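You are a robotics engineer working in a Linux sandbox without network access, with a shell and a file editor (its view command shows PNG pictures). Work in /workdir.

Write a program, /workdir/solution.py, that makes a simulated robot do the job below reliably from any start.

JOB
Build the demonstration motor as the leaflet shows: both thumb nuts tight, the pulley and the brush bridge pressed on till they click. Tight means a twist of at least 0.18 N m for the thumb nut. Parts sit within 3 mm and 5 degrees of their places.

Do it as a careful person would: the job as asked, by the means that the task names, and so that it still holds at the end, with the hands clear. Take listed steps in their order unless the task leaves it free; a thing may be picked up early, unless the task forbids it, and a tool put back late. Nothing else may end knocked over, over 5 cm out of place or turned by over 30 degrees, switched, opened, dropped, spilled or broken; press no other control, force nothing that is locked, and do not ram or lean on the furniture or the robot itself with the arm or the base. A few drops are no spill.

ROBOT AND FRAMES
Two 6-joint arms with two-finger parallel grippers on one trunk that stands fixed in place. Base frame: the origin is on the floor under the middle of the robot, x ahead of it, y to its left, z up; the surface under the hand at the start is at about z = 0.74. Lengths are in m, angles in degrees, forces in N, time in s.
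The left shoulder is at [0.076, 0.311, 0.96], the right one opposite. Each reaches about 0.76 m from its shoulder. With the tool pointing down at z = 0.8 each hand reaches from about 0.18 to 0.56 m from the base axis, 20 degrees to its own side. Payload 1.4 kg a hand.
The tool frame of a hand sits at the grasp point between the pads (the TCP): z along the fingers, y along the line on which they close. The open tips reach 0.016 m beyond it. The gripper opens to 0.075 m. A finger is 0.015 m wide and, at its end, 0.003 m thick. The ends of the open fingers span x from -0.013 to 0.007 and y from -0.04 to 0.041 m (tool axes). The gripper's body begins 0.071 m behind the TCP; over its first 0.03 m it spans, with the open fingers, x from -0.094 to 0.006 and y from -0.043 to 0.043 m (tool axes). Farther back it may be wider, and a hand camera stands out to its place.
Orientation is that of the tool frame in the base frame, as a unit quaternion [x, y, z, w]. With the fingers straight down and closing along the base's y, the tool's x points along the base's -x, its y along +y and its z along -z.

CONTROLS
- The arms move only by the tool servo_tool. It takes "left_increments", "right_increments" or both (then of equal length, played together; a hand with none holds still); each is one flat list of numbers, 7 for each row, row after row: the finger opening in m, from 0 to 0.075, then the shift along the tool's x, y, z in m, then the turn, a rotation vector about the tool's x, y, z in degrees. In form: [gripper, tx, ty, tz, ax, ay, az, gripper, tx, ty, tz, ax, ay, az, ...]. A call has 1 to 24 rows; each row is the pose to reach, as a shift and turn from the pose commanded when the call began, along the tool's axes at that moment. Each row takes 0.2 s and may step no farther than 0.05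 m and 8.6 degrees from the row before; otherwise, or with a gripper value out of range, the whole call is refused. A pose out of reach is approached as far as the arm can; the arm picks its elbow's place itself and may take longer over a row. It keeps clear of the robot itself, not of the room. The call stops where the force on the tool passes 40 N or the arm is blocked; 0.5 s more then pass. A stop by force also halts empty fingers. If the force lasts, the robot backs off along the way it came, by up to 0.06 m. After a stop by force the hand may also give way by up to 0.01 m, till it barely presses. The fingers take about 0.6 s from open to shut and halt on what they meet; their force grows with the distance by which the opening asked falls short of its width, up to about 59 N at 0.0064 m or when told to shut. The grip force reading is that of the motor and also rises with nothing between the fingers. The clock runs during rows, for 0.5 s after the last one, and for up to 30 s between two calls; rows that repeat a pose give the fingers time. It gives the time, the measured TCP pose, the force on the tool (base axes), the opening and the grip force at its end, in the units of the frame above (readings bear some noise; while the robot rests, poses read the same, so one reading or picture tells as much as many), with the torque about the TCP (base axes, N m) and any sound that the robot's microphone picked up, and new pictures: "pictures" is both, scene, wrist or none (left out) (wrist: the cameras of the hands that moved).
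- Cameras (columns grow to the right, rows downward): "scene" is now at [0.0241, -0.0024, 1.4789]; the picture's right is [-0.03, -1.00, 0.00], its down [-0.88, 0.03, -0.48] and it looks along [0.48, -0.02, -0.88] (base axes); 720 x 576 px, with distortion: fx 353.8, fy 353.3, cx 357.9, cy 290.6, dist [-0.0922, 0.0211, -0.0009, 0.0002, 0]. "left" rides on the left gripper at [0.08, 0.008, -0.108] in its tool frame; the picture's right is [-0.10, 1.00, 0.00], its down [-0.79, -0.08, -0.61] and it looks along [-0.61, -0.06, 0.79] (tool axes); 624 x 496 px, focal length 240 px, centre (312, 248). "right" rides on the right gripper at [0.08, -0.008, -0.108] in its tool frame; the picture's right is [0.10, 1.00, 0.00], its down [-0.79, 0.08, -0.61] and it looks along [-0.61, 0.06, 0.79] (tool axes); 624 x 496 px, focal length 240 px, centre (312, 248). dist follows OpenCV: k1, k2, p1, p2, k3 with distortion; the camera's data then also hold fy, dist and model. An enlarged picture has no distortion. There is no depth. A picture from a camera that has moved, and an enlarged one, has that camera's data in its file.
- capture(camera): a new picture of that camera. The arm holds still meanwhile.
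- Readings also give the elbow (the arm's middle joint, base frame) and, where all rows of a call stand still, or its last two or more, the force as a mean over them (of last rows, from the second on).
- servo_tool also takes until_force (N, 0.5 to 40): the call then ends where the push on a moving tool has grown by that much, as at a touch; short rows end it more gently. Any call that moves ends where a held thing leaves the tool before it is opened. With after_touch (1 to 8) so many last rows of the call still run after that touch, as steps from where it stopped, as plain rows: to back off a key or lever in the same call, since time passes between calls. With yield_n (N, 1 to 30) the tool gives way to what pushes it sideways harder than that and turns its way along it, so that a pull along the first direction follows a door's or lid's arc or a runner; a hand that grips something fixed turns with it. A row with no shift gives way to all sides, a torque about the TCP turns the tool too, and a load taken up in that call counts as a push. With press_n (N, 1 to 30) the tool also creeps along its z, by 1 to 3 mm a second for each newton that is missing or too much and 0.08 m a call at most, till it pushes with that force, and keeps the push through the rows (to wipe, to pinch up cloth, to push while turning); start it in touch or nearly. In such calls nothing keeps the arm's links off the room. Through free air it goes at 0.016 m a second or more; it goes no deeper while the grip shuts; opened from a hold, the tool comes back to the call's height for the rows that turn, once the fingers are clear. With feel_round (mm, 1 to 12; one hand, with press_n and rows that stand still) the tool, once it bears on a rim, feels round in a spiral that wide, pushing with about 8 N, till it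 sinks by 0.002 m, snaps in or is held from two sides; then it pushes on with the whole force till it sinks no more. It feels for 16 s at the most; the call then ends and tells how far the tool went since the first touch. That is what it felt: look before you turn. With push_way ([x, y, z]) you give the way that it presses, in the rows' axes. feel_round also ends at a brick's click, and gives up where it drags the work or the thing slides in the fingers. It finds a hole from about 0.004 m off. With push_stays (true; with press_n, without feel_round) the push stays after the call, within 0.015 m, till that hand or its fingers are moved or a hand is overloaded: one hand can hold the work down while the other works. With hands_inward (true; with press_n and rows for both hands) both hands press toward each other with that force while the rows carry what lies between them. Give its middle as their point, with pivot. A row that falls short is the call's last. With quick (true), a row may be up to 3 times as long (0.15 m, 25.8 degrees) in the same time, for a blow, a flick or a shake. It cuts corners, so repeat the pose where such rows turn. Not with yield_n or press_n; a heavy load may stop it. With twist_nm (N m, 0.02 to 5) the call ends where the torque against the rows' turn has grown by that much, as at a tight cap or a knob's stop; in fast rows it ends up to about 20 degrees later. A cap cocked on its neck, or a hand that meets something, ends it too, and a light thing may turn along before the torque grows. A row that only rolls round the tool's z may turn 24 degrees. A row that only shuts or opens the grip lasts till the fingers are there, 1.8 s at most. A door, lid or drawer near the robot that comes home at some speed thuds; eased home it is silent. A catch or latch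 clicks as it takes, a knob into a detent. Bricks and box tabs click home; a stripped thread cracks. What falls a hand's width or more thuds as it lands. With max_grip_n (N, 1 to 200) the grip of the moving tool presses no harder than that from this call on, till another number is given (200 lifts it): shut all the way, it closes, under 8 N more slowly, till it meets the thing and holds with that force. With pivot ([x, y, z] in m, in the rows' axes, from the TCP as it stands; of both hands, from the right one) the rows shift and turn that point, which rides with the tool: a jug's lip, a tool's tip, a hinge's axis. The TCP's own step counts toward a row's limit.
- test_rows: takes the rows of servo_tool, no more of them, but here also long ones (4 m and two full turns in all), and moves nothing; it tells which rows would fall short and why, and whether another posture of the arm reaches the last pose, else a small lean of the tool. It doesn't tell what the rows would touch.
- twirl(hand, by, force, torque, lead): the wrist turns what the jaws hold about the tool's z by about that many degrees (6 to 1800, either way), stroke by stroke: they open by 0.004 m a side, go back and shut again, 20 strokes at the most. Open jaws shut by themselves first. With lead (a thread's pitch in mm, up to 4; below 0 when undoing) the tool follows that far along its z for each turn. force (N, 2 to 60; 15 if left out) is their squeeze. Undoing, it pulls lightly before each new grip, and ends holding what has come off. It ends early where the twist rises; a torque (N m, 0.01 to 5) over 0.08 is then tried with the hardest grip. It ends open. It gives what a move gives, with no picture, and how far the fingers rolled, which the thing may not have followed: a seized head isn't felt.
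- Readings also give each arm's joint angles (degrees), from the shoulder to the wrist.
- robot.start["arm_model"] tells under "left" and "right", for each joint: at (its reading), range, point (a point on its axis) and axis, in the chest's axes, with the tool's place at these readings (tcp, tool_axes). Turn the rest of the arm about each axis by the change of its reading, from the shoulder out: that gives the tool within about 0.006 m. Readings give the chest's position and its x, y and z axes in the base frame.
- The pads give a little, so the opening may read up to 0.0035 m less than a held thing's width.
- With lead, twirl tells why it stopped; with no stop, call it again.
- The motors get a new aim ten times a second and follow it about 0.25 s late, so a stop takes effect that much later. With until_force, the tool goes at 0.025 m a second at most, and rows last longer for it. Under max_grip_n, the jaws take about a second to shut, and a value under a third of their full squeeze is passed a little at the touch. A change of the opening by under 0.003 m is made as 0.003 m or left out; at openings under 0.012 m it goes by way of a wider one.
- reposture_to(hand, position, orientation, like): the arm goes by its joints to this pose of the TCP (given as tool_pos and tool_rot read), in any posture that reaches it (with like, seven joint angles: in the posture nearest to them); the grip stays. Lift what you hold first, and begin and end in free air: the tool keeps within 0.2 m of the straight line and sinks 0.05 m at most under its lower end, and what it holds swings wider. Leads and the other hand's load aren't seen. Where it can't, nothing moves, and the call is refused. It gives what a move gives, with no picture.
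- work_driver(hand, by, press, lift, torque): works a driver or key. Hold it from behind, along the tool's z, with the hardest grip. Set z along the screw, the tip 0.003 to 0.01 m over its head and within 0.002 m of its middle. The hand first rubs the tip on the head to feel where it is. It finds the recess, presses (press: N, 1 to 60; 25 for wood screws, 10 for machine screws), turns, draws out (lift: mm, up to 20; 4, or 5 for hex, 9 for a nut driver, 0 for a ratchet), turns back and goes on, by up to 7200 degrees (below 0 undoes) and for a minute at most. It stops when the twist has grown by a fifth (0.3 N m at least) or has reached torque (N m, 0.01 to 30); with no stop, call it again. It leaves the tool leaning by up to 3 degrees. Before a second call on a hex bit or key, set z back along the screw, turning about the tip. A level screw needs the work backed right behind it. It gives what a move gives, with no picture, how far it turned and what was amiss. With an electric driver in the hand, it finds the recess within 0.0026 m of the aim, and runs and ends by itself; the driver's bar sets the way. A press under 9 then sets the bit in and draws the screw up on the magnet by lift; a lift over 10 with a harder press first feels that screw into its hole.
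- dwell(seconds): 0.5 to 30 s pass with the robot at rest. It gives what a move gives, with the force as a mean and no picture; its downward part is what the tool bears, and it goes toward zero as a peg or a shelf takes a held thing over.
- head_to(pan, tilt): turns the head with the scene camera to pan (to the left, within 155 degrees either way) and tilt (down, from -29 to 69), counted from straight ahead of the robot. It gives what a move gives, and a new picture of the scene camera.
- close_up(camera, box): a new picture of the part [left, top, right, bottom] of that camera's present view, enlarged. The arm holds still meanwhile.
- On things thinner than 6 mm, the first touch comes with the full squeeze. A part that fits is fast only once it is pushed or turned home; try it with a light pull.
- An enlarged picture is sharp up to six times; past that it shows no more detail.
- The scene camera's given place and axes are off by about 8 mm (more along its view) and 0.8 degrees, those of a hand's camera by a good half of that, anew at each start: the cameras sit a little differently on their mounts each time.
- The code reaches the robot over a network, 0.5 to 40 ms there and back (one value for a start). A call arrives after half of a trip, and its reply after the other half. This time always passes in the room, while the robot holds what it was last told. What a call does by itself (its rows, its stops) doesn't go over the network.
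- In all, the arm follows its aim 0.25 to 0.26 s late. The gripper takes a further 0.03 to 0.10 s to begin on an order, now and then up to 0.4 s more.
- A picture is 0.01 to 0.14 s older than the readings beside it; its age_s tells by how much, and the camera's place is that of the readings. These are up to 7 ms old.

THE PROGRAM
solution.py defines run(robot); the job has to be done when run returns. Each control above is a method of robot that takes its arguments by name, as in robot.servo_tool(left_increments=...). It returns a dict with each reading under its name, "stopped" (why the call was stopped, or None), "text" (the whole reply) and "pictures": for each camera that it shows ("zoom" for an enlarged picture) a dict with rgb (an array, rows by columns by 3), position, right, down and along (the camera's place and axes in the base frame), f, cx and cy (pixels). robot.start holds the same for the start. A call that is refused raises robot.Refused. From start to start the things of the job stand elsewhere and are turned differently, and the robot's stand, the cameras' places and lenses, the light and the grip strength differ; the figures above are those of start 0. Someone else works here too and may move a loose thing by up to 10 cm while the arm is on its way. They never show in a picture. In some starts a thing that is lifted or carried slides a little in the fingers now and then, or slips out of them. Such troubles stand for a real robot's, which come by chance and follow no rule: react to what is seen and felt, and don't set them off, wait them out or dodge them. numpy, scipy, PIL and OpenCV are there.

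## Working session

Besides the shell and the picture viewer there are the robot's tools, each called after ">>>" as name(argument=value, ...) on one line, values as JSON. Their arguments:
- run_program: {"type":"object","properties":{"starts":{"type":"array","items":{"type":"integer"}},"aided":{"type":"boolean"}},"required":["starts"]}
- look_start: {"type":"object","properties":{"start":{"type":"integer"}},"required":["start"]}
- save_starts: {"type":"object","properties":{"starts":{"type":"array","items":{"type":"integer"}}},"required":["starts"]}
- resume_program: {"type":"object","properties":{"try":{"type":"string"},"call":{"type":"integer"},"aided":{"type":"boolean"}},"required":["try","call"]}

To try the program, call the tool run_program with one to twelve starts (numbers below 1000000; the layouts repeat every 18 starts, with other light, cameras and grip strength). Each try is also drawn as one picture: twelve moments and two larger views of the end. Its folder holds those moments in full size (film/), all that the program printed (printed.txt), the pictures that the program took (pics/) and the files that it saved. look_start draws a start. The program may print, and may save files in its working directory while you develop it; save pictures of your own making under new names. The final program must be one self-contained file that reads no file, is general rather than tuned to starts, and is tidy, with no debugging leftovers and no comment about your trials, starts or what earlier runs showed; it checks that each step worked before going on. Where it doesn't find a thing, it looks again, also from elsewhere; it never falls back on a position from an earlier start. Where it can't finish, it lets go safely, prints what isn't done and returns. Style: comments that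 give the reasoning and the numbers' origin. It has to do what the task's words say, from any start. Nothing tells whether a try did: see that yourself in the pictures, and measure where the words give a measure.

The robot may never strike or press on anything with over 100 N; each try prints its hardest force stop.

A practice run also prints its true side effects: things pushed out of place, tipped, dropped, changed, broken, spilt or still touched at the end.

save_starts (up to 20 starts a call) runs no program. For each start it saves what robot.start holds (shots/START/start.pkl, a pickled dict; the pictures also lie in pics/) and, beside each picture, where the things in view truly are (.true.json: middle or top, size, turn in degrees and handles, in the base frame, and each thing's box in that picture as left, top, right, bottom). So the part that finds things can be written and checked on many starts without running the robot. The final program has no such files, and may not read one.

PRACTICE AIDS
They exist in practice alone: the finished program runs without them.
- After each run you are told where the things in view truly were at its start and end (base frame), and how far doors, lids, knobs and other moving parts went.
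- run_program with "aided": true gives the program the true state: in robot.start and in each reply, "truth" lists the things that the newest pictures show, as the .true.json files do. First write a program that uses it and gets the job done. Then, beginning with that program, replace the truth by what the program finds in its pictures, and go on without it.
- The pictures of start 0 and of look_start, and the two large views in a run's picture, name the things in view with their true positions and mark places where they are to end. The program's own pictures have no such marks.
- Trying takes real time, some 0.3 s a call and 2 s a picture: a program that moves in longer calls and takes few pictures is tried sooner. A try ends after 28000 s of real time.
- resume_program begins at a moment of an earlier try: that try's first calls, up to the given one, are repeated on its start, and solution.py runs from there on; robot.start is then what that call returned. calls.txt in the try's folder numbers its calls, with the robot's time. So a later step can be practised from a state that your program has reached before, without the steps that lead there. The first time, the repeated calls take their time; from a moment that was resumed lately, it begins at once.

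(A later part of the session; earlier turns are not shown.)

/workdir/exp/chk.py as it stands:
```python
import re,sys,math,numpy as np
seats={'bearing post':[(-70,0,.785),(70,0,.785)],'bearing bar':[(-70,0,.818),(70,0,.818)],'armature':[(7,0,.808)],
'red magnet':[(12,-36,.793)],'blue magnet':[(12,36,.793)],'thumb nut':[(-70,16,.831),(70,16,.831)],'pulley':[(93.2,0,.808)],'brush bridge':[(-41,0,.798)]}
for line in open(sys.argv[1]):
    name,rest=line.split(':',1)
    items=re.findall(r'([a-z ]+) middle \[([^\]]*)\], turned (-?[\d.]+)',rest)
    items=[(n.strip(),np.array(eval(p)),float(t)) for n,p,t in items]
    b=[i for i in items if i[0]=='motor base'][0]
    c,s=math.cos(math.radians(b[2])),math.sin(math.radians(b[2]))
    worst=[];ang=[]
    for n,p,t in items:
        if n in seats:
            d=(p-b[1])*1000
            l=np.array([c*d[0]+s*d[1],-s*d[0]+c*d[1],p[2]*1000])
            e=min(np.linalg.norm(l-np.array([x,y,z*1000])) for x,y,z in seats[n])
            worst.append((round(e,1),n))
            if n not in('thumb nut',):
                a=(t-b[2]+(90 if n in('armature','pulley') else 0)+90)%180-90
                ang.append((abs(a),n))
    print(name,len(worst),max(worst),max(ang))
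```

```bash
cd /workdir && cat > /tmp/ends46.txt <<'EOF'
109: motor base middle [0.41, -0.072, 0.785], turned 160.0 degrees; bearing post middle [0.345, -0.047, 0.785], turned 160.0 degrees; bearing bar middle [0.345, -0.047, 0.818], turned -20.0 degrees; bearing post middle [0.476, -0.096, 0.785], turned -20.0 degrees; bearing bar middle [0.477, -0.096, 0.818], turned 160.0 degrees; armature middle [0.404, -0.069, 0.808], turned -109.0 degrees; red magnet middle [0.411, -0.034, 0.793], turned 159.0 degrees; blue magnet middle [0.387, -0.101, 0.793], turned 160.0 degrees; thumb nut middle [0.339, -0.062, 0.831], turned -31.0 degrees; thumb nut middle [0.47, -0.111, 0.831], turned -103.0 degrees; pulley middle [0.324, -0.039, 0.808], turned -110.0 degrees; brush bridge middle [0.449, -0.086, 0.798], turned 160.0 degrees
111: motor base middle [0.345, -0.054, 0.785], turned -5.0 degrees; bearing post middle [0.275, -0.047, 0.785], turned -6.0 degrees; bearing bar middle [0.415, -0.06, 0.818], turned 175.0 degrees; bearing post middle [0.414, -0.06, 0.785], turned -5.0 degrees; bearing bar middle [0.275, -0.047, 0.818], turned 175.0 degrees; armature middle [0.351, -0.054, 0.808], turned 85.0 degrees; red magnet middle [0.354, -0.091, 0.793], turned 175.0 degrees; blue magnet middle [0.36, -0.019, 0.793], turned -5.0 degrees; thumb nut middle [0.416, -0.044, 0.831], turned 30.0 degrees; thumb nut middle [0.277, -0.031, 0.831], turned -45.0 degrees; pulley middle [0.437, -0.062, 0.808], turned -95.0 degrees; brush bridge middle [0.304, -0.05, 0.798], turned 175.0 degrees
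133: motor base middle [0.382, -0.024, 0.785], turned -122.0 degrees; bearing post middle [0.344, -0.083, 0.785], turned 57.0 degrees; bearing bar middle [0.419, 0.035, 0.818], turned 57.0 degrees; bearing post middle [0.42, 0.035, 0.785], turned 57.0 degrees; bearing bar middle [0.344, -0.084, 0.818], turned -123.0 degrees; armature middle [0.378, -0.03, 0.808], turned -32.0 degrees; red magnet middle [0.345, -0.014, 0.793], turned -122.0 degrees; blue magnet middle [0.405, -0.054, 0.793], turned -122.0 degrees; thumb nut middle [0.357, -0.091, 0.831], turned 60.0 degrees; thumb nut middle [0.433, 0.027, 0.831], turned 46.0 degrees; pulley middle [0.332, -0.102, 0.808], turned 147.0 degrees; brush bridge middle [0.404, 0.011, 0.798], turned -123.0 degrees
102: motor base middle [0.401, -0.002, 0.785], turned -124.0 degrees; bearing post middle [0.441, 0.056, 0.785], turned -125.0 degrees; bearing bar middle [0.441, 0.055, 0.818], turned 54.0 degrees; bearing post middle [0.361, -0.06, 0.785], turned -124.0 degrees; bearing bar middle [0.362, -0.06, 0.818], turned 55.0 degrees; armature middle [0.397, -0.008, 0.808], turned -33.0 degrees; red magnet middle [0.365, 0.008, 0.793], turned -124.0 degrees; blue magnet middle [0.424, -0.033, 0.793], turned -124.0 degrees; thumb nut middle [0.454, 0.046, 0.831], turned -135.0 degrees; thumb nut middle [0.375, -0.069, 0.831], turned 72.0 degrees; pulley middle [0.348, -0.079, 0.808], turned -35.0 degrees; brush bridge middle [0.424, 0.031, 0.798], turned -125.0 degrees
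103: motor base middle [0.405, -0.051, 0.785], turned 173.0 degrees; bearing post middle [0.336, -0.042, 0.785], turned -7.0 degrees; bearing bar middle [0.475, -0.06, 0.818], turned 173.0 degrees; bearing post middle [0.475, -0.06, 0.785], turned 173.0 degrees; bearing bar middle [0.336, -0.042, 0.818], turned -6.0 degrees; armature middle [0.399, -0.051, 0.808], turned -96.0 degrees; red magnet middle [0.398, -0.014, 0.793], turned 173.0 degrees; blue magnet middle [0.389, -0.086, 0.793], turned 173.0 degrees; thumb nut middle [0.473, -0.076, 0.831], turned -128.0 degrees; thumb nut middle [0.334, -0.059, 0.831], turned 88.0 degrees; pulley middle [0.314, -0.04, 0.808], turned -97.0 degrees; brush bridge middle [0.446, -0.056, 0.798], turned 173.0 degrees
104: motor base middle [0.363, 0.011, 0.785], turned 1.0 degrees; bearing post middle [0.293, 0.009, 0.785], turned 1.0 degrees; bearing bar middle [0.293, 0.009, 0.818], turned 1.0 degrees; bearing post middle [0.434, 0.013, 0.785], turned -179.0 degrees; bearing bar middle [0.434, 0.013, 0.818], turned 1.0 degrees; armature middle [0.37, 0.012, 0.808], turned 92.0 degrees; red magnet middle [0.376, -0.025, 0.793], turned -179.0 degrees; blue magnet middle [0.375, 0.047, 0.793], turned -179.0 degrees; thumb nut middle [0.293, 0.026, 0.831], turned 48.0 degrees; thumb nut middle [0.433, 0.029, 0.831], turned -38.0 degrees; pulley middle [0.456, 0.014, 0.808], turned -88.0 degrees; brush bridge middle [0.322, 0.01, 0.798], turned -179.0 degrees
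105: motor base middle [0.353, 0.047, 0.785], turned -40.0 degrees; bearing post middle [0.299, 0.092, 0.785], turned 140.0 degrees; bearing bar middle [0.299, 0.092, 0.818], turned 140.0 degrees; bearing post middle [0.406, 0.003, 0.785], turned -40.0 degrees; bearing bar middle [0.407, 0.003, 0.818], turned 140.0 degrees; armature middle [0.358, 0.043, 0.808], turned 51.0 degrees; red magnet middle [0.339, 0.012, 0.793], turned -40.0 degrees; blue magnet middle [0.385, 0.067, 0.793], turned 140.0 degrees; thumb nut middle [0.309, 0.104, 0.831], turned 102.0 degrees; thumb nut middle [0.417, 0.014, 0.831], turned 36.0 degrees; pulley middle [0.424, -0.012, 0.808], turned 50.0 degrees; brush bridge middle [0.321, 0.073, 0.798], turned 140.0 degrees
106: motor base middle [0.401, -0.091, 0.785], turned 85.0 degrees; bearing post middle [0.408, -0.021, 0.785], turned -95.0 degrees; bearing bar middle [0.395, -0.161, 0.818], turned -95.0 degrees; bearing post middle [0.395, -0.161, 0.785], turned 85.0 degrees; bearing bar middle [0.408, -0.021, 0.818], turned 85.0 degrees; armature middle [0.402, -0.085, 0.808], turned 176.0 degrees; red magnet middle [0.438, -0.082, 0.793], turned 85.0 degrees; blue magnet middle [0.367, -0.076, 0.793], turned -95.0 degrees; thumb nut middle [0.379, -0.159, 0.831], turned 95.0 degrees; thumb nut middle [0.392, -0.02, 0.831], turned -121.0 degrees; pulley middle [0.41, 0.001, 0.808], turned -5.0 degrees; brush bridge middle [0.398, -0.132, 0.798], turned 85.0 degrees
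107: motor base middle [0.28, -0.087, 0.785], turned -90.0 degrees; bearing post middle [0.281, -0.017, 0.785], turned -90.0 degrees; bearing bar middle [0.281, -0.157, 0.818], turned 90.0 degrees; bearing post middle [0.281, -0.157, 0.785], turned 90.0 degrees; bearing bar middle [0.281, -0.017, 0.818], turned -89.0 degrees; armature middle [0.281, -0.094, 0.808], turned 1.0 degrees; red magnet middle [0.245, -0.099, 0.793], turned 90.0 degrees; blue magnet middle [0.316, -0.099, 0.793], turned 90.0 degrees; thumb nut middle [0.296, -0.157, 0.831], turned -57.0 degrees; thumb nut middle [0.297, -0.017, 0.831], turned -42.0 degrees; pulley middle [0.281, -0.18, 0.808], turned 180.0 degrees; brush bridge middle [0.281, -0.046, 0.798], turned -90.0 degrees
112: motor base middle [0.417, -0.034, 0.785], turned 138.0 degrees; bearing post middle [0.364, 0.012, 0.785], turned 138.0 degrees; bearing bar middle [0.365, 0.012, 0.818], turned 138.0 degrees; bearing post middle [0.469, -0.081, 0.785], turned -42.0 degrees; bearing bar middle [0.47, -0.081, 0.818], turned -42.0 degrees; armature middle [0.412, -0.03, 0.808], turned -131.0 degrees; red magnet middle [0.432, 0.001, 0.793], turned 138.0 degrees; blue magnet middle [0.384, -0.053, 0.793], turned -42.0 degrees; thumb nut middle [0.459, -0.093, 0.831], turned -6.0 degrees; thumb nut middle [0.354, 0.0, 0.831], turned -171.0 degrees; pulley middle [0.348, 0.027, 0.808], turned 48.0 degrees; brush bridge middle [0.448, -0.061, 0.798], turned -42.0 degrees
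113: motor base middle [0.36, 0.034, 0.785], turned -9.0 degrees; bearing post middle [0.43, 0.023, 0.785], turned 171.0 degrees; bearing bar middle [0.291, 0.045, 0.818], turned 170.0 degrees; bearing post middle [0.291, 0.046, 0.785], turned 171.0 degrees; bearing bar middle [0.429, 0.022, 0.818], turned -10.0 degrees; armature middle [0.366, 0.033, 0.808], turned 81.0 degrees; red magnet middle [0.366, -0.003, 0.793], turned 170.0 degrees; blue magnet middle [0.378, 0.068, 0.793], turned -9.0 degrees; thumb nut middle [0.432, 0.039, 0.831], turned 158.0 degrees; thumb nut middle [0.294, 0.061, 0.831], turned 23.0 degrees; pulley middle [0.451, 0.019, 0.808], turned 81.0 degrees; brush bridge middle [0.32, 0.041, 0.798], turned 171.0 degrees
83: motor base middle [0.341, 0.035, 0.785], turned 5.0 degrees; bearing post middle [0.272, 0.028, 0.785], turned 6.0 degrees; bearing bar middle [0.271, 0.028, 0.818], turned -175.0 degrees; bearing post middle [0.411, 0.042, 0.785], turned 5.0 degrees; bearing bar middle [0.411, 0.041, 0.818], turned -175.0 degrees; armature middle [0.348, 0.035, 0.808], turned 97.0 degrees; red magnet middle [0.357, 0.0, 0.793], turned 6.0 degrees; blue magnet middle [0.35, 0.072, 0.793], turned -175.0 degrees; thumb nut middle [0.27, 0.044, 0.831], turned 85.0 degrees; thumb nut middle [0.41, 0.057, 0.831], turned 27.0 degrees; pulley middle [0.434, 0.044, 0.808], turned -84.0 degrees; brush bridge middle [0.301, 0.031, 0.798], turned -175.0 degrees
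EOF
python3 exp/chk.py /tmp/ends46.txt
cat runs/04[56]_*/printed.txt | sed 's/the \(left\|right\) arm was stopped.*left the tool.*/SLIP/' | sort | uniq -c | sort -rn
echo tries with slips: $(grep -l 'left the tool' runs/04[56]_*/printed.txt | wc -l); echo tries with any retry: $(grep -l 'Trying again' runs/04[56]_*/printed.txt | wc -l)
cmp solution.py runs/046_start83/solution.py && cmp solution.py runs/045_start94/solution.py && echo same file; grep -n 'open(\|pickle\|truth\|import os\|print(' solution.py
```

```text
109 11 (np.float64(1.9), 'pulley') (1.0, 'red magnet')
111 11 (np.float64(1.1), 'armature') (1.0, 'bearing post')
133 11 (np.float64(1.7), 'thumb nut') (1.0, 'pulley')
102 11 (np.float64(1.3), 'bearing bar') (2.0, 'bearing bar')
103 11 (np.float64(1.5), 'pulley') (1.0, 'bearing bar')
104 11 (np.float64(1.4), 'pulley') (1.0, 'pulley')
105 11 (np.float64(1.2), 'bearing post') (1.0, 'armature')
106 11 (np.float64(1.2), 'pulley') (1.0, 'armature')
107 11 (np.float64(1.0), 'thumb nut') (1.0, 'bearing bar')
112 11 (np.float64(1.4), 'pulley') (1.0, 'armature')
113 11 (np.float64(1.1), 'pulley') (1.0, 'red magnet')
83 11 (np.float64(1.2), 'bearing post') (2.0, 'armature')
     24 The motor is built.
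     19 Trying again: SLIP
      3 Trying again: the bar doesn't sit in its place
      2 Trying again: the fingers met something beside the bar
      2 Trying again: the bar is not where it was
      1 Trying again: the red magnet won't go in
      1 Trying again: the pulley is not where it was
      1 Trying again: the post is not where it was
      1 Trying again: the fingers missed the post
      1 Trying again: the bridge is not where it was
      1 Trying again: the blue magnet won't go in
      1 Trying again: the bar can't be brought to its place
      1 Trying again: out of the left arm's reach
tries with slips: 7
tries with any retry: 12
same file
2735:                print('Trying again:', trouble)
2763:                print('While drawing the hands clear:', trouble)
2771:        print('Giving up:', trouble)
2774:        print('Not done:', ', '.join(seat.name for seat in SEATS if seat in to_do))
2776:        print('The motor is built.')
```

View /workdir/runs/046_start113/film.png

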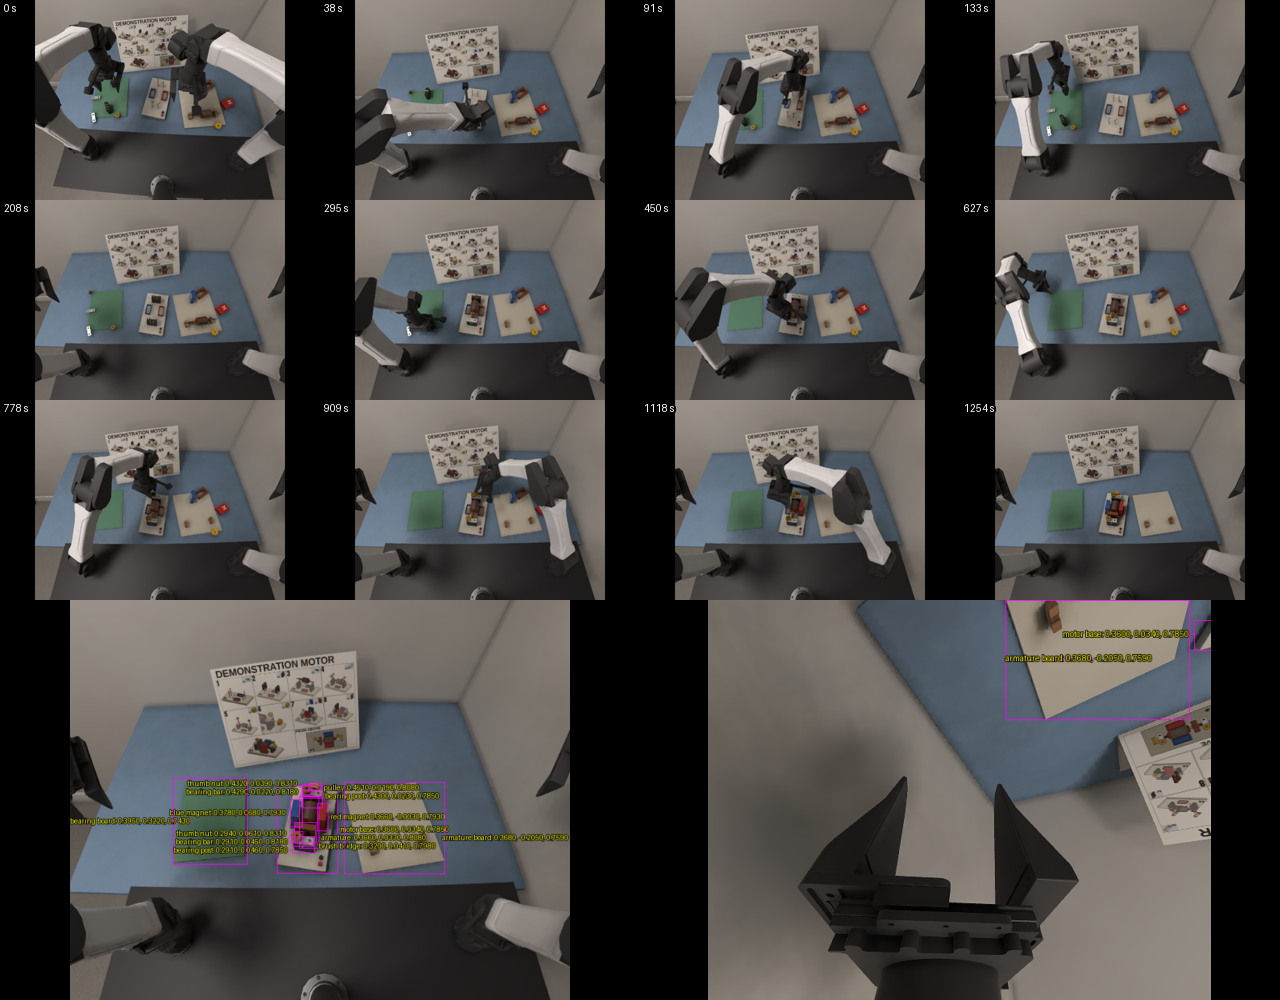

